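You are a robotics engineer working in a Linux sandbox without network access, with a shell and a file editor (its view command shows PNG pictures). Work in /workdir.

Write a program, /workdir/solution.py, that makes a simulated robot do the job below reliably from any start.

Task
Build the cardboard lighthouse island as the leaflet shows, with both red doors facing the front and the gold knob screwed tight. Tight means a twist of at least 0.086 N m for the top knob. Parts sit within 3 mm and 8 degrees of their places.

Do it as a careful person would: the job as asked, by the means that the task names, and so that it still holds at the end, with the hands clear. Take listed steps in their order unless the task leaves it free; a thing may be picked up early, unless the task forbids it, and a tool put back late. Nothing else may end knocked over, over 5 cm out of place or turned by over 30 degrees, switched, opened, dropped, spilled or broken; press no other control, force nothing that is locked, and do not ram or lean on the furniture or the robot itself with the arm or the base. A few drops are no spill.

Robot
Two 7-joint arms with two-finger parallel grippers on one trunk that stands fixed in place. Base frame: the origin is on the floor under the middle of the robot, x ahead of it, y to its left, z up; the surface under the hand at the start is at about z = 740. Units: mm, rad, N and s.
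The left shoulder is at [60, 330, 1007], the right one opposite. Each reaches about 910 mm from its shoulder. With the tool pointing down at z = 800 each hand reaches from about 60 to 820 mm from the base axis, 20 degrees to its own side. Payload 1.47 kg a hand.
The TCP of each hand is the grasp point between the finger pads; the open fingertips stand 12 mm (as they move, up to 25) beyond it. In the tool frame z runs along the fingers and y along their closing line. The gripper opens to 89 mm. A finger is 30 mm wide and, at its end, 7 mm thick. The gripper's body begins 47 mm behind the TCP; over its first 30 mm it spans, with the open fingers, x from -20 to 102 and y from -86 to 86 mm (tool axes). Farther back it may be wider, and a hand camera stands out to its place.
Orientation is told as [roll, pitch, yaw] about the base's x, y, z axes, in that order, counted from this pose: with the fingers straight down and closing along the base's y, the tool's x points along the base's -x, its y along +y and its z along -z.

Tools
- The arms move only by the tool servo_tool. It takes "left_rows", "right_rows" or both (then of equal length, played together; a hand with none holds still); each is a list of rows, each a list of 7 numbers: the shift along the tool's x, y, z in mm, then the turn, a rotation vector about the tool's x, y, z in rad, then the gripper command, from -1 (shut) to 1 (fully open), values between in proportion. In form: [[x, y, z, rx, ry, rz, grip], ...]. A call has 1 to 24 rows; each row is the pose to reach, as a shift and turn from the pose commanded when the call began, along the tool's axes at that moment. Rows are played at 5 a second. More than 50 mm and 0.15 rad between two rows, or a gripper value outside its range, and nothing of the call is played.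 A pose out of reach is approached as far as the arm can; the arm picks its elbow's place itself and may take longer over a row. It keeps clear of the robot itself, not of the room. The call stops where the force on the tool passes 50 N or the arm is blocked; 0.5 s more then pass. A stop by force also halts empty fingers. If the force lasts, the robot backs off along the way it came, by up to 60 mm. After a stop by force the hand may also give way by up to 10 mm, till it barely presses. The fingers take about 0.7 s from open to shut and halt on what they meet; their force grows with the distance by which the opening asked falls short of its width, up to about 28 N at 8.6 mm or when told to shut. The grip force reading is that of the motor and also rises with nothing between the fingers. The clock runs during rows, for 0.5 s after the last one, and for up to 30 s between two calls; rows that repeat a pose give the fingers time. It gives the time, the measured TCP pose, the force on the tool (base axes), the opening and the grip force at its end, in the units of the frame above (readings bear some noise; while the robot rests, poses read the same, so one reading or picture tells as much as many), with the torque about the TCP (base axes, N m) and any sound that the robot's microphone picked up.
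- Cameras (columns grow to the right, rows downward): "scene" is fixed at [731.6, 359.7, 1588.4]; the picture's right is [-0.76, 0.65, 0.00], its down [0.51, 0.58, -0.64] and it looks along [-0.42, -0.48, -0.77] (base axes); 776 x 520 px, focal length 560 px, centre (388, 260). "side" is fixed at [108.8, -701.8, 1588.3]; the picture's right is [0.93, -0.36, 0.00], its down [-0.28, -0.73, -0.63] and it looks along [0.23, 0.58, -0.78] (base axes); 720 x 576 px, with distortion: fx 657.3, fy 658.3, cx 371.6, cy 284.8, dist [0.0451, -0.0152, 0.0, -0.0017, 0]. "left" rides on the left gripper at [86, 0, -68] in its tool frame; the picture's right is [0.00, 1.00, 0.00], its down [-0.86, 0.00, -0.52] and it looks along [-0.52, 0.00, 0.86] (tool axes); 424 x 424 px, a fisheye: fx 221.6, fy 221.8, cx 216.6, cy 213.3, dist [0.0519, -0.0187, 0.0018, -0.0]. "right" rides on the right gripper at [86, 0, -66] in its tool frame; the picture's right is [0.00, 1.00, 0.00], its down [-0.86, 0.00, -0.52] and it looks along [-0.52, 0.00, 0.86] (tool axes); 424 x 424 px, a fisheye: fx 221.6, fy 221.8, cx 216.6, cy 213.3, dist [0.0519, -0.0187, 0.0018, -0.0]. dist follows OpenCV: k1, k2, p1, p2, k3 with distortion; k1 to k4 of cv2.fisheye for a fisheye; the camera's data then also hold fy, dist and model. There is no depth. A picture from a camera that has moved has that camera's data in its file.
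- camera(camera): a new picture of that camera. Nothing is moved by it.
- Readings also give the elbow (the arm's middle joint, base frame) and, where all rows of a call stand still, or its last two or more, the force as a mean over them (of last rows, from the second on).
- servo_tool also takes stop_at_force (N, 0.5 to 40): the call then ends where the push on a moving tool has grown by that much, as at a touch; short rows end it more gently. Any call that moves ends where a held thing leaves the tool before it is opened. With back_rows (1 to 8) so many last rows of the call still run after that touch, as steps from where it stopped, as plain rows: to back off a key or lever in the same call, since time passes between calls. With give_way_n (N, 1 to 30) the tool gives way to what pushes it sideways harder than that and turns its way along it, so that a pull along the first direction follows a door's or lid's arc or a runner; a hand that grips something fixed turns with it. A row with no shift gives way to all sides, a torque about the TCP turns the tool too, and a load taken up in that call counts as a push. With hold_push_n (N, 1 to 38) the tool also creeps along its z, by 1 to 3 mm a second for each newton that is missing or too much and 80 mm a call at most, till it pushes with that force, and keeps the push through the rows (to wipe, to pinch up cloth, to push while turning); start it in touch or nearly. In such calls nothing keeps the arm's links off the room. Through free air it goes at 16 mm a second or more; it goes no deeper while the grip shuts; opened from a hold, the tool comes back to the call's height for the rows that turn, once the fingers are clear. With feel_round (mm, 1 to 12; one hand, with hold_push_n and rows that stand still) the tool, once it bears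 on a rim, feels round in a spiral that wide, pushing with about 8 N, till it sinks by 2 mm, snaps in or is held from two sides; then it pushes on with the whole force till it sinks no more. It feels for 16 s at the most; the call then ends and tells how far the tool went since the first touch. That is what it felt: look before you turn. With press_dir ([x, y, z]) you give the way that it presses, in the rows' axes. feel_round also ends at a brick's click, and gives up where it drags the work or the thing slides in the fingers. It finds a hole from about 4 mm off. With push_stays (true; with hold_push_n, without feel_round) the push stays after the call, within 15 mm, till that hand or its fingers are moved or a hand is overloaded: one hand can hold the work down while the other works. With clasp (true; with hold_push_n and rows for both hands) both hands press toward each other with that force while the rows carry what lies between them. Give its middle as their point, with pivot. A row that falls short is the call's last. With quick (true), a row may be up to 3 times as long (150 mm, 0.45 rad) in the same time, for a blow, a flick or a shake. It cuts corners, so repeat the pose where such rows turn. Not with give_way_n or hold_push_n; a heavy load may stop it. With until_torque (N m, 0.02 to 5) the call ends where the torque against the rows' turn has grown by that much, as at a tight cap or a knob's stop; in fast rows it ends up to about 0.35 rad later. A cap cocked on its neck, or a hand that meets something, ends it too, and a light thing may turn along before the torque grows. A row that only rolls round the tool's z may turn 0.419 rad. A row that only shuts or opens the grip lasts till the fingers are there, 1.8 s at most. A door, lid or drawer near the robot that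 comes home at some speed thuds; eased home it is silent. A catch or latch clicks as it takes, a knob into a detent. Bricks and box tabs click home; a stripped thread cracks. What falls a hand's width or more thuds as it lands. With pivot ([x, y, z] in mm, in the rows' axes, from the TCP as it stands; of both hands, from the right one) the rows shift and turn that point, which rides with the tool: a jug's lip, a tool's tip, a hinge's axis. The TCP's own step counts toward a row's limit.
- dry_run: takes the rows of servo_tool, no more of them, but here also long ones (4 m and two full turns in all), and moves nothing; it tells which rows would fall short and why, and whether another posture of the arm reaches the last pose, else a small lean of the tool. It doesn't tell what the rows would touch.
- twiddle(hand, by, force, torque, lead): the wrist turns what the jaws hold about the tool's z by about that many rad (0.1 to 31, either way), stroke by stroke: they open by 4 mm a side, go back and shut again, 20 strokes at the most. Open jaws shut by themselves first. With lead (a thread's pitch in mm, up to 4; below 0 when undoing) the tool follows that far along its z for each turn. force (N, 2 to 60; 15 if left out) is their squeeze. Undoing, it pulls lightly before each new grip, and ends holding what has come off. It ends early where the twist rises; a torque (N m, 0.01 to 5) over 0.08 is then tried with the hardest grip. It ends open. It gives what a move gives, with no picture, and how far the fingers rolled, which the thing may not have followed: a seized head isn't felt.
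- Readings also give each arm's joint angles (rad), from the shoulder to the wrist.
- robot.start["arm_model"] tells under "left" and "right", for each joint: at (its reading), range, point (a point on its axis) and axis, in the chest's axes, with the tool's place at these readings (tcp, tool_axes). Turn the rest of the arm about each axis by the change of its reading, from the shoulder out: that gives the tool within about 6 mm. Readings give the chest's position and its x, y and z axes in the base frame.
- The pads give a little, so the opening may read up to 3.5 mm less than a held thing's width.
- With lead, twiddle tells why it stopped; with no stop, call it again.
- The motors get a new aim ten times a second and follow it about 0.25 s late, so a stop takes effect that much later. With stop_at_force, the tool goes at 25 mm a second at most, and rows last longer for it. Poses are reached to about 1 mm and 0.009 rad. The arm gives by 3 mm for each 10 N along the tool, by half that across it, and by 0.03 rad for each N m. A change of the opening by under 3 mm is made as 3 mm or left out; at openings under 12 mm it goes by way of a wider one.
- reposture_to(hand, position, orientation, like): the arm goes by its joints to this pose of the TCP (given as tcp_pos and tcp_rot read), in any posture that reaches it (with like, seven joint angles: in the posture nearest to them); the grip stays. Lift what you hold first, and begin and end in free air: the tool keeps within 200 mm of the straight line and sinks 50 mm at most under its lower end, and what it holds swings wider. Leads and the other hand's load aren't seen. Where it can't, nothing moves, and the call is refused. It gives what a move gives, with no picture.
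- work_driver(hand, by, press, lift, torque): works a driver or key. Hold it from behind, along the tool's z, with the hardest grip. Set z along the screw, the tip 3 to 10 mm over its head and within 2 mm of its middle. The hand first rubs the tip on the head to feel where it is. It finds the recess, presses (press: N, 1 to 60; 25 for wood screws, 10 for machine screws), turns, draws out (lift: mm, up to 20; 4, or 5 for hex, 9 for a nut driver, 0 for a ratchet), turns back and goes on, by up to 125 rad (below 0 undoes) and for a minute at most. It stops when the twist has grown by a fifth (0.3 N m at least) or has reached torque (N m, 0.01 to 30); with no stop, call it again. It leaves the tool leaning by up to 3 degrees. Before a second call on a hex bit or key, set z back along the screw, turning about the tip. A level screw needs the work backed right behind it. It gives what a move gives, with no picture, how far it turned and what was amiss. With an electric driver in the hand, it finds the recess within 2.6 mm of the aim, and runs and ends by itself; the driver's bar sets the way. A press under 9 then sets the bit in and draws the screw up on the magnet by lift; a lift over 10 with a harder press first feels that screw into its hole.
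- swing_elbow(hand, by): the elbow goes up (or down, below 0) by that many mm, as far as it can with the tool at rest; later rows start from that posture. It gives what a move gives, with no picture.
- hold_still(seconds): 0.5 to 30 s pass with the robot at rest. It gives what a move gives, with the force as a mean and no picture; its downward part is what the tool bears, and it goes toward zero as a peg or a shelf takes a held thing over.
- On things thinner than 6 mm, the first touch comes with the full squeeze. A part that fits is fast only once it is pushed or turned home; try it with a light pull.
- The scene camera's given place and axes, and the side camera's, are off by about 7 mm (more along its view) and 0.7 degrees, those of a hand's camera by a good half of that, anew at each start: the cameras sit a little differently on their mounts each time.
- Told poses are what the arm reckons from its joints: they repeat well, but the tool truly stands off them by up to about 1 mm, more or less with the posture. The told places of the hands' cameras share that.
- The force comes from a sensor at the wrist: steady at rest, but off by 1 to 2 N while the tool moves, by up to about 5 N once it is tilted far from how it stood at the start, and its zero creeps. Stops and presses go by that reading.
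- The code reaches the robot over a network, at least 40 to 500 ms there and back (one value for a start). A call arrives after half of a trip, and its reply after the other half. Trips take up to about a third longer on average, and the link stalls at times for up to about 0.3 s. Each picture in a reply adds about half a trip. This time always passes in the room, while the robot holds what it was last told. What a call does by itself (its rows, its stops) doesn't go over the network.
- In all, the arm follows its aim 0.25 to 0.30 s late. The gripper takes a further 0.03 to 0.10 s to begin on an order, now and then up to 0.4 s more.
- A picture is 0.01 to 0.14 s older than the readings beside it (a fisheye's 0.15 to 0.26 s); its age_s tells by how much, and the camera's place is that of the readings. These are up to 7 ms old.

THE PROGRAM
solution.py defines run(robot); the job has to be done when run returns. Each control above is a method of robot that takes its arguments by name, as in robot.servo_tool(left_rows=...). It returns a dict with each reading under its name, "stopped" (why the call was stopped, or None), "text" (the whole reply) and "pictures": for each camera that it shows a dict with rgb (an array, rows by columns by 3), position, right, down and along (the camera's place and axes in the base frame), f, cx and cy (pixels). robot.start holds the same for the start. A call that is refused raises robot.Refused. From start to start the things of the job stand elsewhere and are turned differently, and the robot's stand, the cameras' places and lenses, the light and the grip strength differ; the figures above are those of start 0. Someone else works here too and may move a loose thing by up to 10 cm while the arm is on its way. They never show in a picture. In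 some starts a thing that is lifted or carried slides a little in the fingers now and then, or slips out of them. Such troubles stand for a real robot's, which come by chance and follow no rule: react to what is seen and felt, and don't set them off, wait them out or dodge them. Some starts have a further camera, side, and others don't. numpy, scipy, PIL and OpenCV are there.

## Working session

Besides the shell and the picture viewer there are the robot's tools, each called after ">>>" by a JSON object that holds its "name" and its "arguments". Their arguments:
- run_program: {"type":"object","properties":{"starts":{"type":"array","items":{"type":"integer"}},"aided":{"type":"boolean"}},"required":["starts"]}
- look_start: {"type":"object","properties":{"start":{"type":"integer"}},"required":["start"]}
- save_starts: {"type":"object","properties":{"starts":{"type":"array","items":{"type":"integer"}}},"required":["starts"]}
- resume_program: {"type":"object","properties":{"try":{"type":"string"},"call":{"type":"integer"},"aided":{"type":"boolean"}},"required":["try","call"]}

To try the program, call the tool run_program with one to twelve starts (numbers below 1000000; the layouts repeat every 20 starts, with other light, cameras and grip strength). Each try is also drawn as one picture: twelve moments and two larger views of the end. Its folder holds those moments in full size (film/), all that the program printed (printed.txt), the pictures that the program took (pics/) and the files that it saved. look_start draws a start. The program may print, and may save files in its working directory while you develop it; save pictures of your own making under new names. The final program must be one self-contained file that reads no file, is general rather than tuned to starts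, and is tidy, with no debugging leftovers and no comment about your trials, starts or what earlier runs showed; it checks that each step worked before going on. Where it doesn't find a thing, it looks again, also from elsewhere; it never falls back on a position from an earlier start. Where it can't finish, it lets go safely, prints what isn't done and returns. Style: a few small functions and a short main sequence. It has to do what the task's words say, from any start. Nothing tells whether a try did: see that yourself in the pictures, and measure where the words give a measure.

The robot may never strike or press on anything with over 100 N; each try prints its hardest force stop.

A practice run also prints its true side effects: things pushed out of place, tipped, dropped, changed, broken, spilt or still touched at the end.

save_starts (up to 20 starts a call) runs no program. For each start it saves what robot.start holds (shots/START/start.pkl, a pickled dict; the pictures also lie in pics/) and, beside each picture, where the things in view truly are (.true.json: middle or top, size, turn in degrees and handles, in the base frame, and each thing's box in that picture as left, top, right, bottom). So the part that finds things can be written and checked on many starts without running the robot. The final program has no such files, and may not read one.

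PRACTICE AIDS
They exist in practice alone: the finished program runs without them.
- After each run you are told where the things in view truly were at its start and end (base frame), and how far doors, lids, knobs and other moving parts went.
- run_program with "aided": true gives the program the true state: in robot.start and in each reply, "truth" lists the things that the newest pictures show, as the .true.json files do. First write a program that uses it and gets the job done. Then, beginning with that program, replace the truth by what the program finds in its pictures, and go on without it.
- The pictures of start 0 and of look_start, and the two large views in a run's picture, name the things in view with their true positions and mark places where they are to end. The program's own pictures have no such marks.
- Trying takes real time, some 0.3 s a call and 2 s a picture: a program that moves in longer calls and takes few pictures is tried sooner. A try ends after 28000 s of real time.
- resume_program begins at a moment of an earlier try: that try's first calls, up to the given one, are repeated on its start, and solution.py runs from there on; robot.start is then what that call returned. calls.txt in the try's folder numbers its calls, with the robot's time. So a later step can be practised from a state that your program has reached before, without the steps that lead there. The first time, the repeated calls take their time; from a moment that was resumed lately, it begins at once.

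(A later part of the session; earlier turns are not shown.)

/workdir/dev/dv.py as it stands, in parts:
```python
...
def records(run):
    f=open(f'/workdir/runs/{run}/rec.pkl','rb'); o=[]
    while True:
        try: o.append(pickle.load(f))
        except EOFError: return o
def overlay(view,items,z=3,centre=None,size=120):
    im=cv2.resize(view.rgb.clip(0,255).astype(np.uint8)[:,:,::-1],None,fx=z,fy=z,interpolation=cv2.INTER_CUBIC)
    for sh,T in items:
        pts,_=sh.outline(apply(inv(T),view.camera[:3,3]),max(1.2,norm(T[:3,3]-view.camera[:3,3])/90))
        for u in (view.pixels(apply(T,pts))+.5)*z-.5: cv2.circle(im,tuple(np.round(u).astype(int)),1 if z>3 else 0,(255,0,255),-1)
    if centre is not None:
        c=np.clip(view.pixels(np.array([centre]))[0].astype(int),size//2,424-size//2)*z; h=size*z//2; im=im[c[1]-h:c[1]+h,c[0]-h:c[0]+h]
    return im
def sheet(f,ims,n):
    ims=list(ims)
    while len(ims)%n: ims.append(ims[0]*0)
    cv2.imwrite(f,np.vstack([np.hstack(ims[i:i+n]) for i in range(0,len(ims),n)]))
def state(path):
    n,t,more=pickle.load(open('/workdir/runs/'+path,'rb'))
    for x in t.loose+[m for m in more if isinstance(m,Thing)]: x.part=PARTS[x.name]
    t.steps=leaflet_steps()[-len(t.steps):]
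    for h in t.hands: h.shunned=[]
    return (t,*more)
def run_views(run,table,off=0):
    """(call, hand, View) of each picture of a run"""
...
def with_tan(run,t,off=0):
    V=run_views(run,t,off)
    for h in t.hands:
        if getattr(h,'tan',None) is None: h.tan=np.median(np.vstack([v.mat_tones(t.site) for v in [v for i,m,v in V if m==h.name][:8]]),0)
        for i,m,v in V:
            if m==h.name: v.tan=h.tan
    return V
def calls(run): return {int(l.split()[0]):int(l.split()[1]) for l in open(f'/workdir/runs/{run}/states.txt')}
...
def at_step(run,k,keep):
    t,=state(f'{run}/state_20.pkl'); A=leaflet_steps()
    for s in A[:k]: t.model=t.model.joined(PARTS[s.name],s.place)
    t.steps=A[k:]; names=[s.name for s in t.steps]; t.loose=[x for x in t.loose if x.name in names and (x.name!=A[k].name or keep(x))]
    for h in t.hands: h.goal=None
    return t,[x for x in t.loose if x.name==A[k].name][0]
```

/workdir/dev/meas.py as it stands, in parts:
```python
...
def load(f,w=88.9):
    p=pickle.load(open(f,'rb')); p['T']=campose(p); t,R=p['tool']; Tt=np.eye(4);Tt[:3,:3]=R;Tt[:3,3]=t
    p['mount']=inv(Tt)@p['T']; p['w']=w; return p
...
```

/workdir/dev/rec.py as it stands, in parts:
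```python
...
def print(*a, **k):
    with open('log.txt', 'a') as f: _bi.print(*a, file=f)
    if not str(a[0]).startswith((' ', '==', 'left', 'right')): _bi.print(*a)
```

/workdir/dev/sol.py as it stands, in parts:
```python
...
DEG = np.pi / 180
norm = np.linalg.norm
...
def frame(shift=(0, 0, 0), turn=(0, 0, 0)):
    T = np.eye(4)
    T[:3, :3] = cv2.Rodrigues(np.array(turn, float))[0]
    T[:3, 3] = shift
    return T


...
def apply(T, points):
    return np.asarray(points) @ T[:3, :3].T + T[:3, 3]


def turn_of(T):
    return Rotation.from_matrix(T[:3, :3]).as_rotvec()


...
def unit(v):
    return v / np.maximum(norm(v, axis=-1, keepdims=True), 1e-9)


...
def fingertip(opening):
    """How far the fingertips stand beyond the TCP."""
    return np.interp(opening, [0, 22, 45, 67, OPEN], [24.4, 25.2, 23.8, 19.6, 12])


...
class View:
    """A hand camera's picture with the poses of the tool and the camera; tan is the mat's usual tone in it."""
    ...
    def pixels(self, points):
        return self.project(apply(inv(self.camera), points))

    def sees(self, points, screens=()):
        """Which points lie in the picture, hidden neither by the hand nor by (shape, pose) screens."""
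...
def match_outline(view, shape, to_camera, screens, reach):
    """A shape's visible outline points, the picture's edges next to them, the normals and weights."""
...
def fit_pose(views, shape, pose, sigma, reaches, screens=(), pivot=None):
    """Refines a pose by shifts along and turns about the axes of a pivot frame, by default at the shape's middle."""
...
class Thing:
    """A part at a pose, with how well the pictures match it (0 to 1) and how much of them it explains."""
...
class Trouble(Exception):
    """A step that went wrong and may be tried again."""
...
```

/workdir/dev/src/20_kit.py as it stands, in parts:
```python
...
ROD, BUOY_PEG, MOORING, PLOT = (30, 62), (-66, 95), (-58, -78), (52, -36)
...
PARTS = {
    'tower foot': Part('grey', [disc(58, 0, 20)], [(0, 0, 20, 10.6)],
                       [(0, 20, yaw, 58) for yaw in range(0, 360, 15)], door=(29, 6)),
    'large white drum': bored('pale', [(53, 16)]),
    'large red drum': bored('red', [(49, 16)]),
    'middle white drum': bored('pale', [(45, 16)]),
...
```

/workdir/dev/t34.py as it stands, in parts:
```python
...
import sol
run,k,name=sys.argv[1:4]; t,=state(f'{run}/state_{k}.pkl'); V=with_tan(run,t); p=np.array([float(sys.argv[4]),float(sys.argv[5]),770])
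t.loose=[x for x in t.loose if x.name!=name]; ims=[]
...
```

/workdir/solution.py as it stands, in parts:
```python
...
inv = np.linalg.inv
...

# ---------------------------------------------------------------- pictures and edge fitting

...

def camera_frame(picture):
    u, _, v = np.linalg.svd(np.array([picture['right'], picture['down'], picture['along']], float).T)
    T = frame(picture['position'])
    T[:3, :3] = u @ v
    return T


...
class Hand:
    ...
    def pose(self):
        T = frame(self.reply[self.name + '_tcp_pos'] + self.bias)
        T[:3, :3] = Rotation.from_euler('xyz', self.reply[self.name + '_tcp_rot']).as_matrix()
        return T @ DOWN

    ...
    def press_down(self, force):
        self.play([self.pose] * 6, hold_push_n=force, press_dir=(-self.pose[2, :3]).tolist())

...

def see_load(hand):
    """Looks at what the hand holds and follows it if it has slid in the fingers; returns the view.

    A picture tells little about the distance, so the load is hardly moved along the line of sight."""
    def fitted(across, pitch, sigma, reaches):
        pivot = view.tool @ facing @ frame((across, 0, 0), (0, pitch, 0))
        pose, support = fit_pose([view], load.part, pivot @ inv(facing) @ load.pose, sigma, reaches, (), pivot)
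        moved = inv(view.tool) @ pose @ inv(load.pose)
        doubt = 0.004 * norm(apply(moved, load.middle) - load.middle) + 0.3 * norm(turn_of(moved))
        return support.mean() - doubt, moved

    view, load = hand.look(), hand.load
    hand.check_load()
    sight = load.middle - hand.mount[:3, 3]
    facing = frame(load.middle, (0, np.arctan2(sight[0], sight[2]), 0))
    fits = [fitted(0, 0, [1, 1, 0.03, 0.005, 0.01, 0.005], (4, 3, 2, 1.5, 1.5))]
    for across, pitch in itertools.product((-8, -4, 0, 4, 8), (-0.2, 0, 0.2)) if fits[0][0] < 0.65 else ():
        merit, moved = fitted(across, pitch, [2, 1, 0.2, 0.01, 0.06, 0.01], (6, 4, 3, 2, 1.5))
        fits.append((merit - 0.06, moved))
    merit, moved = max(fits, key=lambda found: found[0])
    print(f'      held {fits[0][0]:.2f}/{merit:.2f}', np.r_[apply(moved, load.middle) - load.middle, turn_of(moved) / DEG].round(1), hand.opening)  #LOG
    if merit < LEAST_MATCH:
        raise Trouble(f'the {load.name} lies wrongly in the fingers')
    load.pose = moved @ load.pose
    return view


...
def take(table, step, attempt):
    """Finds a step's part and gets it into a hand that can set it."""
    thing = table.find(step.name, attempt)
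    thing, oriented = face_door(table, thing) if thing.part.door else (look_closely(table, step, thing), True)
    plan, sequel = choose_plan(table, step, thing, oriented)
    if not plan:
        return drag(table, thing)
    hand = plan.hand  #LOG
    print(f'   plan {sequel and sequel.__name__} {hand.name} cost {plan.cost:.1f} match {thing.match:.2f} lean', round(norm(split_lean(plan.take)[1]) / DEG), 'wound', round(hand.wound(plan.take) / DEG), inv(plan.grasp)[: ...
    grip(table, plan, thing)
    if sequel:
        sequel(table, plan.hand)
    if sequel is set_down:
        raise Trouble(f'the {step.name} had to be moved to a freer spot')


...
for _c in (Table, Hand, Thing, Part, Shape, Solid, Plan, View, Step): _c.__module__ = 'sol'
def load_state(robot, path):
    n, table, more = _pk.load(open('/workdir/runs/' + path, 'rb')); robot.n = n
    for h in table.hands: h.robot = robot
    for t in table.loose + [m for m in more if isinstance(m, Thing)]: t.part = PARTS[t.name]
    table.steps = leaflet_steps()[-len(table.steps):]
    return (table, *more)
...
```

View /workdir/v/a.png

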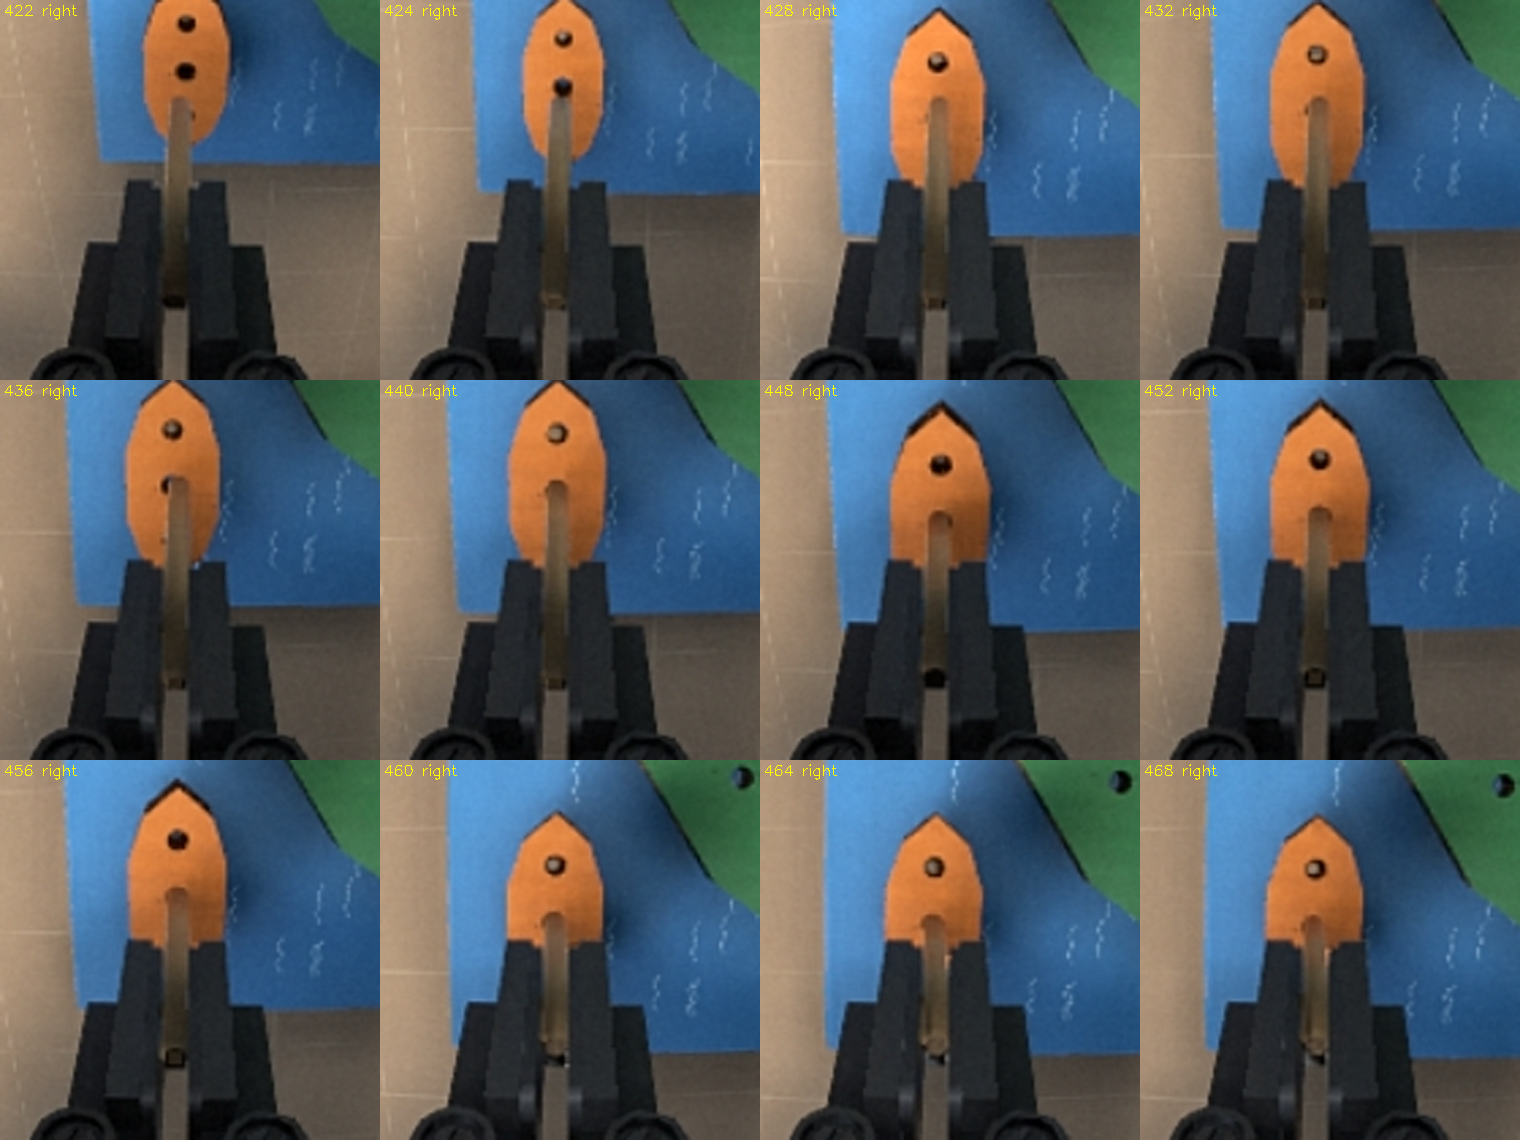

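```bash
cd /workdir/runs; for d in 028_* 03[23]_*; do awk -v d=$d '/^== /{p=$2" "$3} /held/{l=$0; gsub(/[\[\]]/," ",l); split(l,a," "); if (prev!~/push left/ && (a[3]*a[3]+a[5]*a[5]>6 || a[7]*a[7]>16)) print d, p, $0} {if($0!~/board/) prev=$0}' $d/log.txt; done | cut -c1-150
```

```text
032_start101 small red       held 0.41/0.47 [-0.7  0.5 -1.5  0.3 -5.2 -0. ] 31.9
032_start103 cottage roof       held 0.44/0.48 [ 5.5  0.4  5.7 -0.2 -2.7 -0.1] 41.1
032_start104 tower foot       held 0.64/0.64 [-1.9  0.5 -1.9  0.4 -0.  -0. ] 56.0
032_start104 sail 382       held 0.55/0.59 [-0.   0.3 -0.   0.5  5.  -1. ] 6.1
032_start104 sail 382       held 0.50/0.58 [-0.7 -0.1 -0.  -0.4  5.5 -1. ] 5.8
032_start105 fir tree       held 0.31/0.32 [-0.9  0.4 -0.3 -0.5 17.8  0.3] 30.9
033_start112 cottage 332       held 0.38/0.48 [ 2.7 -0.2  2.9  0.2 -0.2 -0.2] 33.2
033_start113 sail 407       held 0.58/0.58 [  5.4   0.4   5.1  -0.2 -13.7   0.1] 6.0
033_start113 sail 407       held 0.42/0.53 [-5.2 -0.8 -5.8 -1.3  1.4  1.1] 6.0
033_start113 sail 407       held 0.46/0.54 [-5.3 -0.6 -3.5  1.   5.3 -0.2] 6.0
033_start113 sail 407       held 0.32/0.50 [-1.9  1.3 -1.6  1.  -7.3  0.1] 6.0
```

```bash
cd /workdir/dev; cat > t36.py <<'E'
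# true pose of the held sail from a picture where its tip is on the deck
from dv import *
import sol
for run,ids in (('033_start113',(422,428,432)),('032_start104',(397,401)),('032_start107',None),('032_start100',None)):
    t,=state(f'{run}/state_6.pkl'); V=with_tan(run,t); c=calls(run)[6]
    if ids is None: ids=[i for i,m,v in V if i>c][2:4]
    ims=[]
    for i,m,v in V:
        if i not in ids: continue
        g=v.rgb.mean(2); col=int(round(v.pixels(apply(v.tool,[(0,0,60)]))[0,0]))
        print(run,i,'tool',v.tool[:3,3],'col',col)
        print('   rows of nominal tip/top',v.pixels(apply(v.tool,[(0,0,79),(0,0,7),(3,0,79),(3,0,7),(-3,0,7)]))[:,1])
        r=v.rgb[195:300,col-1:col+2].mean(1); d=norm(r[2:]-r[:-2],axis=1); pk=[(k+196,round(float(d[k]))) for k in range(1,len(d)-1) if d[k]>=d[k-1] and d[k]>=d[k+1] and d[k]>12]
        print('   edges',pk)
E
python3 t36.py
```

```text
033_start113 422 tool [ 404.62 -179.36  882.92] col 212
   rows of nominal tip/top [207.8  278.84 204.4  274.83 282.71]
   edges [(198, 98), (205, 54), (278, 29), (283, 98)]
033_start113 428 tool [ 405.66 -193.42  860.19] col 212
   rows of nominal tip/top [207.8  278.84 204.4  274.83 282.71]
   edges [(205, 83), (248, 13), (279, 28), (284, 74)]
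033_start113 432 tool [ 404.79 -195.39  860.  ] col 212
   rows of nominal tip/top [207.8  278.84 204.4  274.83 282.71]
   edges [(201, 12), (205, 88), (212, 12), (249, 13), (279, 26), (284, 69)]
032_start104 397 tool [460.6  -82.42 882.87] col 215
   rows of nominal tip/top [210.23 285.1  206.79 281.14 288.91]
   edges [(202, 85), (209, 39), (294, 16)]
032_start104 401 tool [460.25 -80.97 857.91] col 215
   rows of nominal tip/top [210.23 285.1  206.79 281.14 288.91]
   edges [(200, 85), (203, 12), (208, 14), (217, 13), (246, 13)]
032_start107 391 tool [ 458.46 -132.29  882.26] col 212
   rows of nominal tip/top [213.26 289.99 209.81 286.1  293.73]
   edges [(200, 109), (205, 101), (213, 63), (256, 14), (258, 15), (290, 23), (295, 92)]
032_start107 395 tool [ 459.95 -131.84  862.34] col 212
   rows of nominal tip/top [213.26 289.99 209.81 286.1  293.73]
   edges [(200, 151), (212, 66), (215, 17), (253, 13), (258, 13), (266, 13), (290, 22), (295, 71)]
032_start100 440 tool [ 355.53 -180.14  884.19] col 221
   rows of nominal tip/top [204.19 275.27 200.71 271.11 279.28]
   edges [(202, 28), (243, 13), (275, 38), (280, 91)]
032_start100 444 tool [ 356.53 -179.53  860.94] col 221
   rows of nominal tip/top [204.19 275.27 200.71 271.11 279.28]
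   edges [(244, 13), (280, 67)]
```

```bash
cd /workdir/runs; f(){ echo "--- $1 $2"; sed -n "/== $2/,/seated/p" $1/log.txt | grep -v "board\|again" | cut -c1-130 | head -${3:-12}; }; f 033_start112 "cottage [0-9]"; f 032_start104 "tower foot"; f 032_start101 "small red"; for d in 02[89]_* 03[23]_*; do awk -v d=$d '/^== /{p=$2" "$3;n=0} /stuck at/{n++; if(n==1){l=$0; gsub(/[\[\]]/," ",l); split(l,a," "); if (a[8]*a[8]+a[9]*a[9]>5 || (a[3]-a[5])^2>6) print d, p, $0}}' $d/log.txt; done | cut -c1-150
```

```text
--- 033_start112 cottage [0-9]
== cottage 332 880
      red 0.56 0.52 -0.12
   plan None right cost 0.2 match 0.70 lean 0 wound 112 [ 0. -0. 29.] [ 482.1 -335.8  761. ] tilt 0
      grip 34 33.2 15.8 [-0.3, 0.7, 0.4]
      held 0.38/0.48 [ 2.7 -0.2  2.9  0.2 -0.2 -0.2] 33.2
      push left 53.0 lowest -1.0 meets 51.6 [ 0.09 -0.32] [-1.6, 0.3, 4.0]
      held 0.51/0.51 [-0.2  0.  -0.2  0.1 -0.3 -0. ] 33.2
      stuck at 53.0 > 51.6 meets 51.6 [0.06 1.16]
      push left 0.4 lowest -1.0 meets 51.6 [0.26 0.18] [-1.8, -0.6, 4.0]
      seated 0.77 [0.24 0.08 0.92] [0.21 0.33 0.11]
--- 032_start104 tower foot
== tower foot 62 102
      red 0.62 0.53 0.0
   plan None left cost 2.7 match 0.55 lean 0 wound 134 [ 0.  0. 29.] [467.7 206.7 759.2] tilt 0
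      grip 58 56.0 18.5 [0.4, -0.3, 0.1]
      held 0.64/0.64 [-1.9  0.5 -1.9  0.4 -0.  -0. ] 56.0
      push left 107.4 lowest 107.7 meets 161.7 [-0.5  -0.31] [0.6, -0.2, -0.5]
      seated 0.76 [ 0.39 -0.11  1.06] [ 0.06 -0.12 -0.09]
--- 032_start101 small red
== small red drum 199 450
   plan None right cost 1.1 match 0.53 lean 19 wound 146 [ 1.  0. 30.] [ 471.9 -474.   753.7] tilt 21
      grip 33 32.7 18.6 [-0.2, 0.3, 0.4]
      held 0.41/0.47 [-0.7  0.5 -1.5  0.3 -5.2 -0. ] 31.9
      held 0.60/0.60 [-0.  -0.1 -0.   0.   0.1 -0. ] 31.9
      push left 60.5 lowest 6.8 meets 61.7 [ 0.19 -0.57] [0.8, -1.5, 3.9]
      held 0.61/0.61 [-0.   0.  -0.   0.  -0.3 -0. ] 31.9
      stuck at 60.0 > 61.7 meets 61.7 [0.73 1.01]
      push left 61.2 lowest 6.8 meets 61.7 [-0.42  0.96] [0.5, -0.5, 3.6]
      held 0.78/0.78 [ 0.2  0.1  0.2 -0.1  0.9  0. ] 31.9
      stuck at 61.6 > 61.7 meets 61.7 [-0.46  1.42]
      push left 59.7 lowest 6.8 meets 61.7 [-0.36 -0.57] [-3.0, -1.9, 5.8]
028_start81 large red       stuck at 123.2 > 125.7 meets 125.7 [0.78 1.02]
028_start86 middle white       stuck at 106.5 > 109.7 meets 109.7 [1.51 0.88]
028_start86 buoy 301       stuck at 24.9 > 27.1 meets 27.1 [3.15 0.29]
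028_start95 buoy 308       stuck at 24.0 > 27.1 meets 27.1 [ 0.47 -2.31]
028_start97 middle white       stuck at 107.0 > 109.7 meets 109.7 [0.69 1.79]
028_start99 chimney pot       stuck at 10.3 > 11.6 meets 11.6 [ 1.25 -2.16]
029_start63 middle white       stuck at 107.2 > 109.7 meets 109.7 [0.86 1.54]
029_start63 small white       stuck at 75.1 > 77.7 meets 77.7 [ 1.69 -1.14]
029_start64 buoy 453       stuck at 25.0 > 27.1 meets 27.1 [1.47 1.91]
029_start68 middle red       stuck at 91.8 > 93.7 meets 93.7 [1.89 6.28]
029_start77 gallery disc       stuck at 43.0 > 45.7 meets 45.7 [ 2.76 -0.37]
029_start77 cottage roof       stuck at 25.8 > 27.6 meets 27.6 [2.61 0.89]
032_start100 small white       stuck at 75.0 > 77.7 meets 77.7 [ 0.74 -1.59]
032_start100 small red       stuck at 59.0 > 61.7 meets 61.7 [1.38 1.14]
032_start100 lantern drum       stuck at 31.4 > 33.7 meets 33.7 [2.44 1.82]
032_start100 buoy 359       stuck at 25.2 > 27.1 meets 27.1 [-1.12  2.14]
032_start103 cottage roof       stuck at 32.4 > 27.6 meets 27.6 [0.33 4.3 ]
032_start104 large red       stuck at 123.2 > 125.7 meets 125.7 [1.63 1.52]
032_start107 middle red       stuck at 91.0 > 93.7 meets 93.7 [ 2.07 -0.04]
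033_start108 large red       stuck at 123.1 > 125.7 meets 125.7 [0.25 1.54]
033_start108 lantern drum       stuck at 31.1 > 33.7 meets 33.7 [1.52 1.42]
033_start108 boat 344       stuck at 9.1 > 11.6 meets 11.6 [ 0.82 -1.33]
033_start109 small red       stuck at 59.0 > 61.7 meets 61.7 [ 1.7 -1.1]
033_start111 cottage roof       stuck at 25.7 > 27.6 meets 27.6 [ 2.67 -0.04]
033_start113 sail 407       stuck at 6.0 > 15.6 meets 15.6 [0.95 3.27]
```

```bash
cd /workdir/dev; cat > replay.py <<'E'
# replays recorded steps offline and dumps what see_load was given: replay.py RUN steps_left...
import sys,os,pickle,types,numpy as np,cv2
cv2.setNumThreads(1)
run=sys.argv[1]; os.makedirs('/tmp/held',exist_ok=True); os.makedirs('/tmp/rp',exist_ok=True); os.chdir('/tmp/rp')
G={'__name__':'prog'}; exec(compile(open(f'/workdir/runs/{run}/solution.py').read(),'prog','exec'),G)
G['print']=lambda *a,**k:None
R=[]; f=open(f'/workdir/runs/{run}/rec.pkl','rb')
while True:
    try: R.append(pickle.load(f))
    except EOFError: break
R=[r for r in R if not isinstance(r[2],str)]
class Off(Exception): pass
class Fake:
    start=R[0][2]; n=0
    class Refused(Exception): pass
    def __getattr__(s,k):
        def call(**kw):
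            s.n+=1
            if s.n>=len(R) or R[s.n][0]!=k: raise Off(f'{s.n} {k}')
            return R[s.n][2]
        return call
old=G['see_load']; out=[]
def spy(hand):
    before=hand.load.pose.copy(); name=hand.load.name; n=robot.n+1; d=dict(run=run,n=n,name=name,before=before,mount=hand.mount.copy(),opening=hand.opening,tan=hand.tan,pic=R[n][2]['pictures'][hand.name],pressed='hold_push_n' in R[n-1][1],caller=sys._getframe(1).f_code.co_name,step=k)
    d['tool']=G['camera_frame'](d['pic'])@np.linalg.inv(hand.told_mount); out.append(d)
    v=old(hand); d['after']=hand.load.pose.copy(); return v
G['see_load']=spy
for k in map(int,sys.argv[2:]):
    robot=Fake()
    try:
        t,=G['load_state'](robot,f'{run}/state_{k}.pkl'); G['build'](t,t.steps[0])
    except Exception as e: print(run,k,repr(e)[:80])
pickle.dump(out,open(f'/tmp/held/{run}.pkl','wb')); print(run,len(out),flush=True)
E
export OMP_NUM_THREADS=1; (time python3 replay.py 033_start108 20 19 13 12 11 10 9 8 7 6 5 4 3 2) 2>&1 | tail -5
```

```text
033_start108 23

real	1m8.150s
user	1m6.596s
sys	0m1.230s
```

```bash
cd /workdir/dev; export OMP_NUM_THREADS=1; (cd ../runs; ls -d 032_* 033_* | grep -v 108) | xargs -P2 -I{} timeout 400 python3 replay.py {} 20 17 14 13 12 11 10 9 8 7 6 5 4 3 2 > /tmp/replay.txt 2>&1 &
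sleep 575; cat /tmp/replay.txt
```

```text
032_start100 24
032_start101 29
032_start102 16
032_start103 44
```

```bash
cd /workdir/runs/033_start111; sed -n '/== fir/,$p' log.txt | grep -v "board\|again" | cut -c1-170 | head -90
```

```text
== fir tree 433 1191
   plan hand_over right cost 0.3 match 0.66 lean 6 wound 270 [ 2.  0. 14.] [ 528.5 -373.6  754.4] tilt 114
      grip 6 5.7 26.8 [-0.7, 0.5, 0.4]
Trouble with the fir tree: the fir tree slipped out.
      new fir tree 0.60 [ 531.42 -172.42  762.78] 113
      seated 0.01 [ 0.    0.05 -0.03] [-0.32 -0.39 -0.06]
   plan hand_over right cost 0.8 match 0.51 lean 18 wound 100 [ 2.  0. 15.] [ 531.4 -172.1  764.1] tilt 115
      grip 6 6.1 27.1 [0.6, -0.6, 0.6]
      held 0.75/0.75 [-0.   0.4 -0.   0.1  0.3 -0.2] 6.1
      offered 0.64 [-1.28  0.16 -0.48] [60, 45] 137 148
      grip 32 31.2 9.7 [0.8, 0.3, -0.6]
      held 0.56/0.56 [ 0.   0.6  0.   0.1  0.3 -0.1] 30.8
      push left -0.3 lowest -1.0 meets 11.6 [ 0.68 -0.29] [-1.4, 1.6, 4.1]
      seated 0.47 [ 0.9  -0.2   0.18] [ 0.74 -0.98  0.25]
== fir tree 490 1350
   plan hand_over right cost 3.6 match 0.66 lean 18 wound 179 [-1.  0. 19.] [581.4 -36.2 764.1] tilt 114
      grip 6 6.1 27.3 [-0.5, -0.6, 1.0]
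      held 0.68/0.68 [ 0.2  0.4  0.3  0.  -0.2  0.1] 6.1
      offered 0.69 [-0.21 -0.49  0.41] [45, 65] 286 178
      grip 32 31.5 11.4 [1.1, 1.0, -0.3]
      held 0.43/0.43 [-0.1  0.9 -0.1 -0.4 -0.7  0. ] 31.2
      push left 0.7 lowest -1.0 meets 11.6 [ 0.96 -0.81] [-1.3, 1.8, 4.4]
      seated 0.43 [ 0.03 -0.11  0.32] [ 0.2   0.63 -0.41]
== chimney pot 521 1436
   plan None left cost 3.8 match 0.73 lean 15 wound 303 [ 2.  0. 33.] [593.2 141.7 756.7] tilt 0
      grip 15 14.8 16.3 [-0.2, 0.3, -0.5]
Trouble with the chimney pot: the chimney pot slipped out.
      new chimney pot 0.57 [580.69 162.6  755.23] 89
      seated 0.00 [0.09 2.99 2.03] [-0.7   0.09 -0.24]
   drag left [580.89 162.83 787.22] [-13.52  32.65   0.  ] [0. 0. 0.]
Trouble with the chimney pot: the chimney pot had to be drawn into the open.
      new chimney pot 0.53 [566.97 162.92 755.62] 87
      seated 0.00 [-0.47  0.47  0.99] [-0.54  0.14 -0.1 ]
Trouble with the chimney pot: no hand reaches the chimney pot.
      seated 0.00 [-0.11 -0.15 -0.14] [0.01 0.03 0.11]
   plan None left cost 1.5 match 0.73 lean 0 wound 51 [-9.  0. 27.] [349.7 -50.7 756.7] tilt 0
      grip 15 14.8 15.2 [0.6, 0.8, -0.1]
      held 0.64/0.64 [-0.   0.8 -0.   0.1 -0.2 -0. ] 14.8
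      push left 0.5 lowest -1.0 meets 11.6 [ 0.2  -0.62] [-1.3, 1.5, 3.9]
      seated 0.67 [ 0.66 -0.41  0.4 ] [ 0.31 -0.19 -0.28]
== chimney pot 595 1711
      new chimney pot 0.49 [567.39 162.42 757.24] 90
Trouble with the chimney pot: no hand reaches the chimney pot.
      seated 0.00 [ 0.05 -2.12  0.46] [1.33 0.14 0.08]
      new chimney pot 0.33 [567.93 162.57 754.52] 9
      new chimney pot 0.53 [566.8  162.28 755.41] 87
   plan hand_over right cost 5.4 match 0.65 lean 7 wound 62 [ 8.  0. 25.] [567.3 162.9 755.6] tilt 86
      grip 15 14.4 16.7 [0.5, -0.9, 2.8]
      held 0.74/0.74 [ 0.1  0.5  0.1 -0.  -0.8 -0.1] 14.1
      offered 0.56 [-1.48 -1.06  0.31] [45, 47] 138 217
      grip 15 15.2 16.6 [0.3, 0.8, 0.1]
      held 0.65/0.65 [-0.5  0.7 -0.4 -0.   0.   0. ] 15.2
      push left 11.0 lowest -1.0 meets 11.6 [ 1.63 -0.25] [0.6, 0.5, 4.3]
      held 0.65/0.65 [-0.1 -0.1 -0.   0.  -0.  -0. ] 15.2
      stuck at 11.1 > 11.6 meets 11.6 [2.11 0.34]
      push left 0.0 lowest -1.0 meets 11.6 [ 0.42 -0.33] [-1.4, 2.1, 4.9]
      seated 0.65 [-0.32 -0.65 -0.22] [ 0.71 -0.04 -0.15]
The lighthouse island is built.
```

```bash
top -b -n1 | head -14; cat /tmp/replay.txt
```

```text
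top - 10:24:57 up 20:30,  0 users,  load average: 2.00, 1.77, 1.01
Tasks: 83 total, 3 running, 80 sleep, 0 d-sleep, 0 stopped, 0 zombie
%Cpu(s):100.0 us,  0.0 sy,  0.0 ni,  0.0 id,  0.0 wa,  0.0 hi,  0.0 si,  0.0 st 
MiB Mem :   3984.7 total,   2609.0 free,   1072.8 used,    543.8 buff/cache     
MiB Swap:      0.0 total,      0.0 free,      0.0 used.   2912.0 avail Mem 

  PID USER      PR  NI    VIRT    RES    SHR S  %CPU  %MEM     TIME+ COMMAND
14147 agent     20   0  941192 630880  58200 R  97.2  15.5   6:12.43 python3.13
14151 agent     20   0  519852 209936  58080 R  97.2   5.1   0:43.99 python3.13
    1 root      10 -10   67148  14372  10020 S   0.0   0.4   4:55.45 process_a+
    2 root      20   0       0      0      0 S   0.0   0.0   0:00.02 kthreadd
    3 root      20   0       0      0      0 S   0.0   0.0   0:00.00 pool_work+
    4 root       0 -20       0      0      0 I   0.0   0.0   0:00.00 kworker/R+
    5 root       0 -20       0      0      0 I   0.0   0.0   0:00.00 kworker/R+
032_start100 24
032_start101 29
032_start102 16
032_start103 44
```

```bash
cd /workdir/dev; cat > t37.py <<'E'
# see_load on recorded in-hand views with a disturbed belief: t37.py variant names...
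from dv import *
import sol,multiprocessing as mp
sol.print=lambda *a,**k:None
cv2.setNumThreads(1)
class H:
    def look(s): return s.view
    def check_load(s): pass
def cases(names,per):
    D=[d for f in sorted(glob.glob('/tmp/held/*.pkl')) for d in pickle.load(open(f,'rb'))]
    bad=lambda d:(d['run'][-3:],d['name']) in {('103','cottage roof'),('104','sail'),('105','fir tree')} or (d['run'][-3:],d['name'])==('113','sail') and d['n']>422
    D=[d for d in D if 'after' in d and not d['pressed'] and not bad(d)]
    for d in D:
        if d['run'][-3:]=='113' and d['name']=='sail': d['after']=d['before']
    out=[]
    for n in sorted({d['name'] for d in D}):
        if not names or any(k in n for k in names):
            L=[d for d in D if d['name']==n]; out+=L[::-1][::max(len(L)//per,1)][:per]
    return out
MOVES=[(0,0,0),(0,6,0),(4,0,0),(0,-5,0),(0,0,12),(0,0,-18),(0,4,22)]
def one(a):
    variant,d=a; h=H(); h.view=View(d['pic'],d['tool'],d['mount'],d['opening'],d['tan']); h.mount=d['mount']; h.opening=d['opening']; o=[]
    for x,z,sw in MOVES:
        pad=frame((0,0,fingertip(h.opening)-7)); M=frame((x,0,z))@pad@frame(turn=(0,sw*DEG,0))@inv(pad)
        h.load=Thing(d['name'],inv(M)@(d['after'] if x or z or sw else d['before'])); t0=time.time()
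        try: VAR[variant](h)
        except Trouble: o.append('R'); continue
        e=h.load.pose[:3,3]-d['after'][:3,3]; s=unit(d['after'][:3,3]-h.mount[:3,3]); ac=norm(e-s*(e@s)); tilt=np.degrees(np.arccos(min(h.load.pose[:3,2]@d['after'][:3,2],1)))
        o.append('.' if ac<1.5 and tilt<4 and abs(e@s)<8 else 'o' if ac<3 and tilt<7 and abs(e@s)<12 else 'X')
    return d['name'],d['run'][-3:],''.join(o)
exec(open('/workdir/dev/variants.py').read())
if __name__=='__main__':
    C=cases(sys.argv[3:],int(sys.argv[2])); res=collections.defaultdict(list); t0=time.time()
    with mp.Pool(2) as p:
        for n,r,o in p.imap(one,[(sys.argv[1],d) for d in C]): res[n].append(o)
    for n,l in res.items(): print(f'{n:18s}',' '.join(l))
    A=''.join(o for l in res.values() for o in l); print({c:A.count(c) for c in '.oXR'},round(time.time()-t0),'s')
E
cat > variants.py <<'E'
VAR={'src':sol.see_load}
def make(W0=0.1,C=5,pitches=(-0.4,-0.3,-0.2,-0.1,0,0.1,0.2,0.3,0.4),acr=(-8,-4,0,4,8),margin=0.06,good=0.65,kd=0.004,kr=0.3,ps=0.04):
    def see(hand):
        def fitted(across, pitch, sigma, reaches):
            pivot = view.tool @ facing @ frame((across, 0, 0), (0, pitch, 0))
            pose = fit_pose([view], load.part, pivot @ inv(facing) @ load.pose, sigma, reaches, (), pivot)[0]
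            moved = inv(view.tool) @ pose @ inv(load.pose)
            *_, normals, trust, offsets = match_outline(view, load.part, inv(view.camera) @ pose, (), 1.5)
            w = normals[:, 1] ** 2 + W0
            support = w @ (np.sqrt(trust) * np.exp(-(offsets / 0.7) ** 2)) / (w.sum() + C)
            return support - kd * norm(apply(moved, pads) - pads) - kr * norm(turn_of(moved)), moved
        view, load = hand.look(), hand.load
        pads = np.array([0, 0, fingertip(hand.opening) - 7]); sight = pads - hand.mount[:3, 3]
        facing = frame(pads, (0, np.arctan2(sight[0], sight[2]), 0))
        fits = [fitted(0, 0, [1, 1, 0.03, 0.005, 0.01, 0.005], (4, 3, 2, 1.5, 1.5))]
        for across, pitch in itertools.product(acr, pitches) if fits[0][0] < good else ():
            merit, moved = fitted(across, pitch, [2, 1, 0.2, 0.01, ps, 0.01], (6, 4, 3, 2, 1.5))
            fits.append((merit - margin, moved))
        merit, moved = max(fits, key=lambda found: found[0]); hand.merit=fits[0][0],merit
        if merit < 0.2: raise Trouble('x')
        load.pose = moved @ load.pose
    return see
VAR['a']=make()
E
sleep 420; cat /tmp/replay.txt
```

```text
032_start100 24
032_start101 29
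032_start102 16
032_start103 44
032_start106 19
032_start107 21
033_start109 17
033_start110 19
033_start112 19
033_start111 22
033_start114 16
```

```bash
cd /workdir/dev; export OMP_NUM_THREADS=1; pkill -f replay.py; sleep 1; sed -i "s/    v=old(hand); d\['after'\]=hand.load.pose.copy(); return v/    v=old(hand); d['after']=hand.load.pose.copy()\n    if sum(e['step']==k for e in out)>2: raise Off('enough')\n    return v/" replay.py; printf "032_start104\n032_start105\n033_start113\n033_start115\n" | xargs -P2 -I{} timeout 280 python3 replay.py {} 20 13 11 10 9 8 7 6 5 4 2>&1 | tail -20; ls /tmp/held
```

```text
032_start104 6 Off('enough')
032_start104 14
032_start105 4 Off('enough')
032_start105 12
033_start113 6 Off('enough')
033_start113 5 FileNotFoundError(2, 'No such file or directory')
033_start113 4 FileNotFoundError(2, 'No such file or directory')
033_start113 10
033_start115 12
032_start100.pkl
032_start101.pkl
032_start102.pkl
032_start103.pkl
032_start104.pkl
032_start105.pkl
032_start106.pkl
032_start107.pkl
033_start108.pkl
033_start109.pkl
033_start110.pkl
033_start111.pkl
033_start112.pkl
033_start113.pkl
033_start114.pkl
033_start115.pkl
```

```bash
cd /workdir/dev; export OMP_NUM_THREADS=1; timeout 280 python3 t37.py src 12 sail fir; timeout 290 python3 t37.py a 12 sail fir
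```

```text
fir tree           .RRRRRR .X....X .o..XXX .X.oXXX ...X.XR .o.oXXX .X..XXX .X....R .X....R .X....X .X....X .R....X
sail               ...o.XX ....X.X Xo..XXX .....XX ...X.XX .oXoX.X .oXXoX. ...X.X. ......X ..Xo.XX ...X.XX ...o.XX
{'.': 91, 'o': 12, 'X': 55, 'R': 10} 21 s
fir tree           .R.R.XR .X....X ....... .oo.... ....... .o..... .X...XX .X....X .X....X .X..... .X...XX .X....X
sail               XXXXXXX .XXXX.X XXXXXXX XX..XXX X.XXXXX XXXXXXX X..ooX. .....X. .X.X..X ..oXX.X X....XX .X...X.
{'.': 92, 'o': 6, 'X': 67, 'R': 3} 75 s
```

```bash
cd /workdir/dev; cat > t38.py <<'E'
from t37 import *
ims=[]
for d in cases(sys.argv[2:],int(sys.argv[1])):
    v=View(d['pic'],d['tool'],d['mount'],d['opening'],d['tan']); part=PARTS[d['name']]; pose=v.tool@d['after']
    pts,tg,nm,tr,off=match_outline(v,part,inv(v.camera)@pose,(),1.5); s=np.sqrt(tr)*np.exp(-(off/.7)**2); z=4
    im=cv2.resize(v.rgb.clip(0,255).astype(np.uint8)[:,:,::-1],None,fx=z,fy=z,interpolation=cv2.INTER_CUBIC)
    px=v.pixels(apply(pose,pts))
    for u,k in zip((px+.5)*z-.5,s): cv2.circle(im,tuple(np.round(u).astype(int)),1,(0,int(255*k),int(255*(1-k))),-1)
    c=((px.min(0)+px.max(0))/2*z).astype(int); im=im[c[1]-220:c[1]+220,c[0]-125:c[0]+125].copy(); cv2.putText(im,d['run'][-3:]+f' {s.mean():.2f}',(3,15),0,.5,(0,255,255),1); ims.append(im)
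sheet('/workdir/v/a.png',ims,6)
E
python3 t38.py 12 sail
```

```text
(no output)
```

View /workdir/v/a.png

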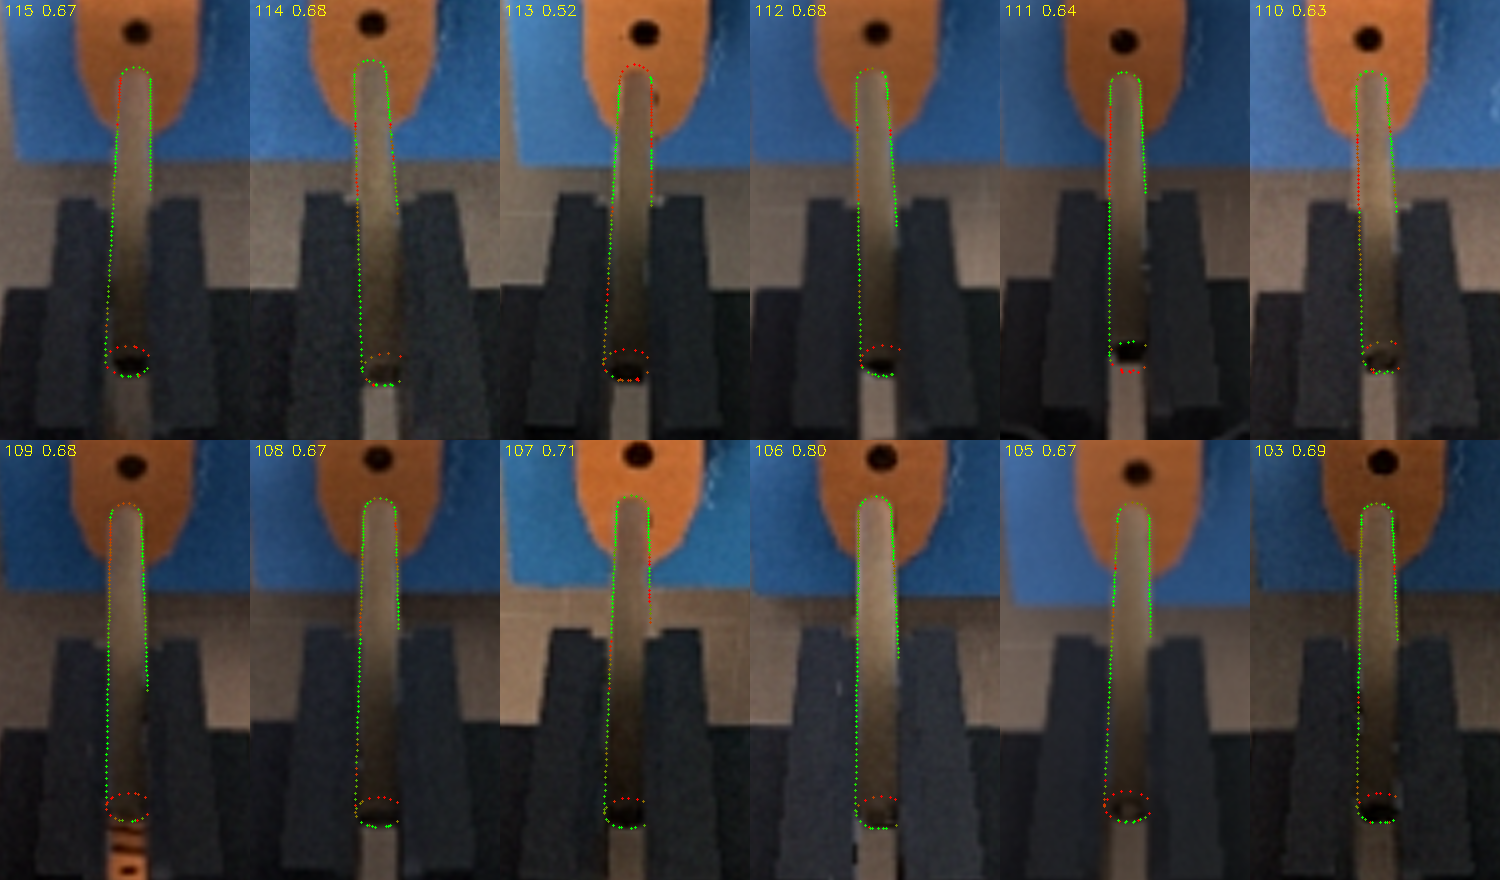

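```bash
cd /workdir/runs/033_start113; sed -n '/== sail/,$p' log.txt | grep -v "board\|again" | cut -c1-170 | tail -n +100 | grep -v "seated 0.[01]" | head -120
```

```text
Trouble with the sail: the sail is no longer where it was.
      new sail 0.33 [ 399.09 -194.22  806.68] 14
      seated 0.24 [0.24 0.43 0.76] [ 2.15 -2.7  -2.61]
      new sail 0.35 [ 397.78 -193.33  804.2 ] 14
   plan None right cost 1.6 match 0.35 lean 7 wound 309 [-8.  0. 78.] [ 397.8 -193.3  804.2] tilt 14
      grip 6 6.0 22.3 [0.1, -0.1, 1.8]
      held 0.46/0.54 [-5.3 -0.6 -3.5  1.   5.3 -0.2] 6.0
      held 0.65/0.65 [ 0.1  0.1  0.1  0.  -0.   0.3] 6.0
      push left -1.0 lowest -1.0 meets 15.6 [0.49 0.09] [0.3, 0.2, 0.2]
      seated 0.24 [-1.48 -0.02  0.95] [ 2.16  2.39 -0.54]
Trouble with the sail: the sail is not at its place.
      new sail 0.27 [ 259.52 -345.16  766.32] 91
Trouble with the sail: the sail is no longer where it was.
      new sail 0.28 [ 409.18 -190.57  813.62] 1
Trouble with the sail: the sail is no longer where it was.
      new sail 0.27 [ 403.98 -206.28  801.4 ] 140
      new sail 0.28 [ 403.97 -205.73  802.56] 139
   plan hand_over right cost 0.0 match 0.28 lean 19 wound 296 [-7.  0. 14.] [ 404.  -205.7  802.6] tilt 139
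      grip 6 0.0 18.3 [0.0, 0.2, 0.0]
Trouble with the sail: the fingers did not close on the sail.
      new sail 0.47 [ 403.87 -205.48  804.79] 16
   plan None right cost 1.9 match 0.47 lean 14 wound 115 [31.  0. 70.] [ 403.9 -205.5  804.8] tilt 16
      grip 6 6.0 22.6 [-0.2, 0.5, 0.1]
      held 0.76/0.76 [-1.5  0.5 -1.3  0.1  0.  -0.1] 6.0
      push left -0.5 lowest -1.0 meets 15.6 [-0.75  0.36] [0.0, 0.6, 0.2]
Trouble with the sail: the sail is not at its place.
      new sail 0.26 [ 375.61 -202.42  793.04] 2
Trouble with the sail: the sail is no longer where it was.
      new sail 0.25 [ 373.03 -205.27  793.8 ] 3
      new sail 0.29 [ 348.49 -197.07  775.44] 123
Trouble with the sail: the sail is no longer where it was.
      new sail 0.46 [ 357.7  -208.27  761.03] 123
   plan hand_over right cost 3.7 match 0.45 lean 6 wound 197 [23. -0. 14.] [ 357.1 -208.7  761.1] tilt 122
      grip 6 5.1 21.4 [-0.2, 0.4, 0.4]
      held 0.43/0.56 [-1.8  0.5 -1.6  0.8  2.2  1.1] 5.1
      offered 0.12 [ 1.29 -0.34 -0.24] [72, 57] 285 207
      grip 6 6.9 23.3 [2.3, 4.3, 0.4]
      short left [-1.38 -0.96  1.9   1.43  0.92  1.38  2.02]
      held 0.32/0.50 [-1.9  1.3 -1.6  1.  -7.3  0.1] 6.0
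      held 0.64/0.64 [ 0.1 -0.2  0.1  0.  -0.1 -0.2] 6.0
      push left 0.0 lowest -1.0 meets 15.6 [ 0.94 -1.16] [-0.3, 1.0, 3.6]
Trouble with the sail: the sail is not at its place.
      new sail 0.54 [ 352.65 -205.97  762.08] 118
   plan hand_over right cost 3.9 match 0.60 lean 4 wound 200 [23. -0. 15.] [ 352.9 -206.7  760.8] tilt 117
      grip 6 6.0 22.3 [0.1, 0.4, 0.1]
      held 0.63/0.63 [-0.8  0.1 -0.8  0.1 -1.   0.5] 6.0
      offered 0.05 [ 1.3  -1.84 -0.25] [72, 55] 285 224
      grip 6 6.0 21.3 [0.6, 0.0, 0.7]
      held 0.55/0.56 [-0.   1.2 -0.   1.1 -1.9 -0.1] 6.0
      push left 0.7 lowest -1.0 meets 15.6 [0.02 0.04] [-0.6, 0.5, 4.3]
Trouble with the sail: the sail is not at its place.
Stopping. Not done: sail, cottage roof, fir tree, fir tree, chimney pot, chimney pot
```

```bash
cd /workdir/dev; python3 - <<'E'
from dv import *
run='033_start113'; t,=state(f'{run}/state_20.pkl'); V=run_views(run,t); ims=[]; p=apply(t.board,(*MOORING,45))
L=[(i,h,v) for i,h,v in V if i>515 and v.sees(p[None])[0] and norm(v.camera[:3,3]-p)<260]
print(len(L))
for i,h,v in L[::max(len(L)//24,1)][:24]:
    im=overlay(v,[],2,p,124); cv2.putText(im,f'{i} {h}',(3,15),0,.5,(0,255,255),1); ims.append(im)
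sheet('/workdir/v/a.png',ims,6)
E
```

```text
87
```

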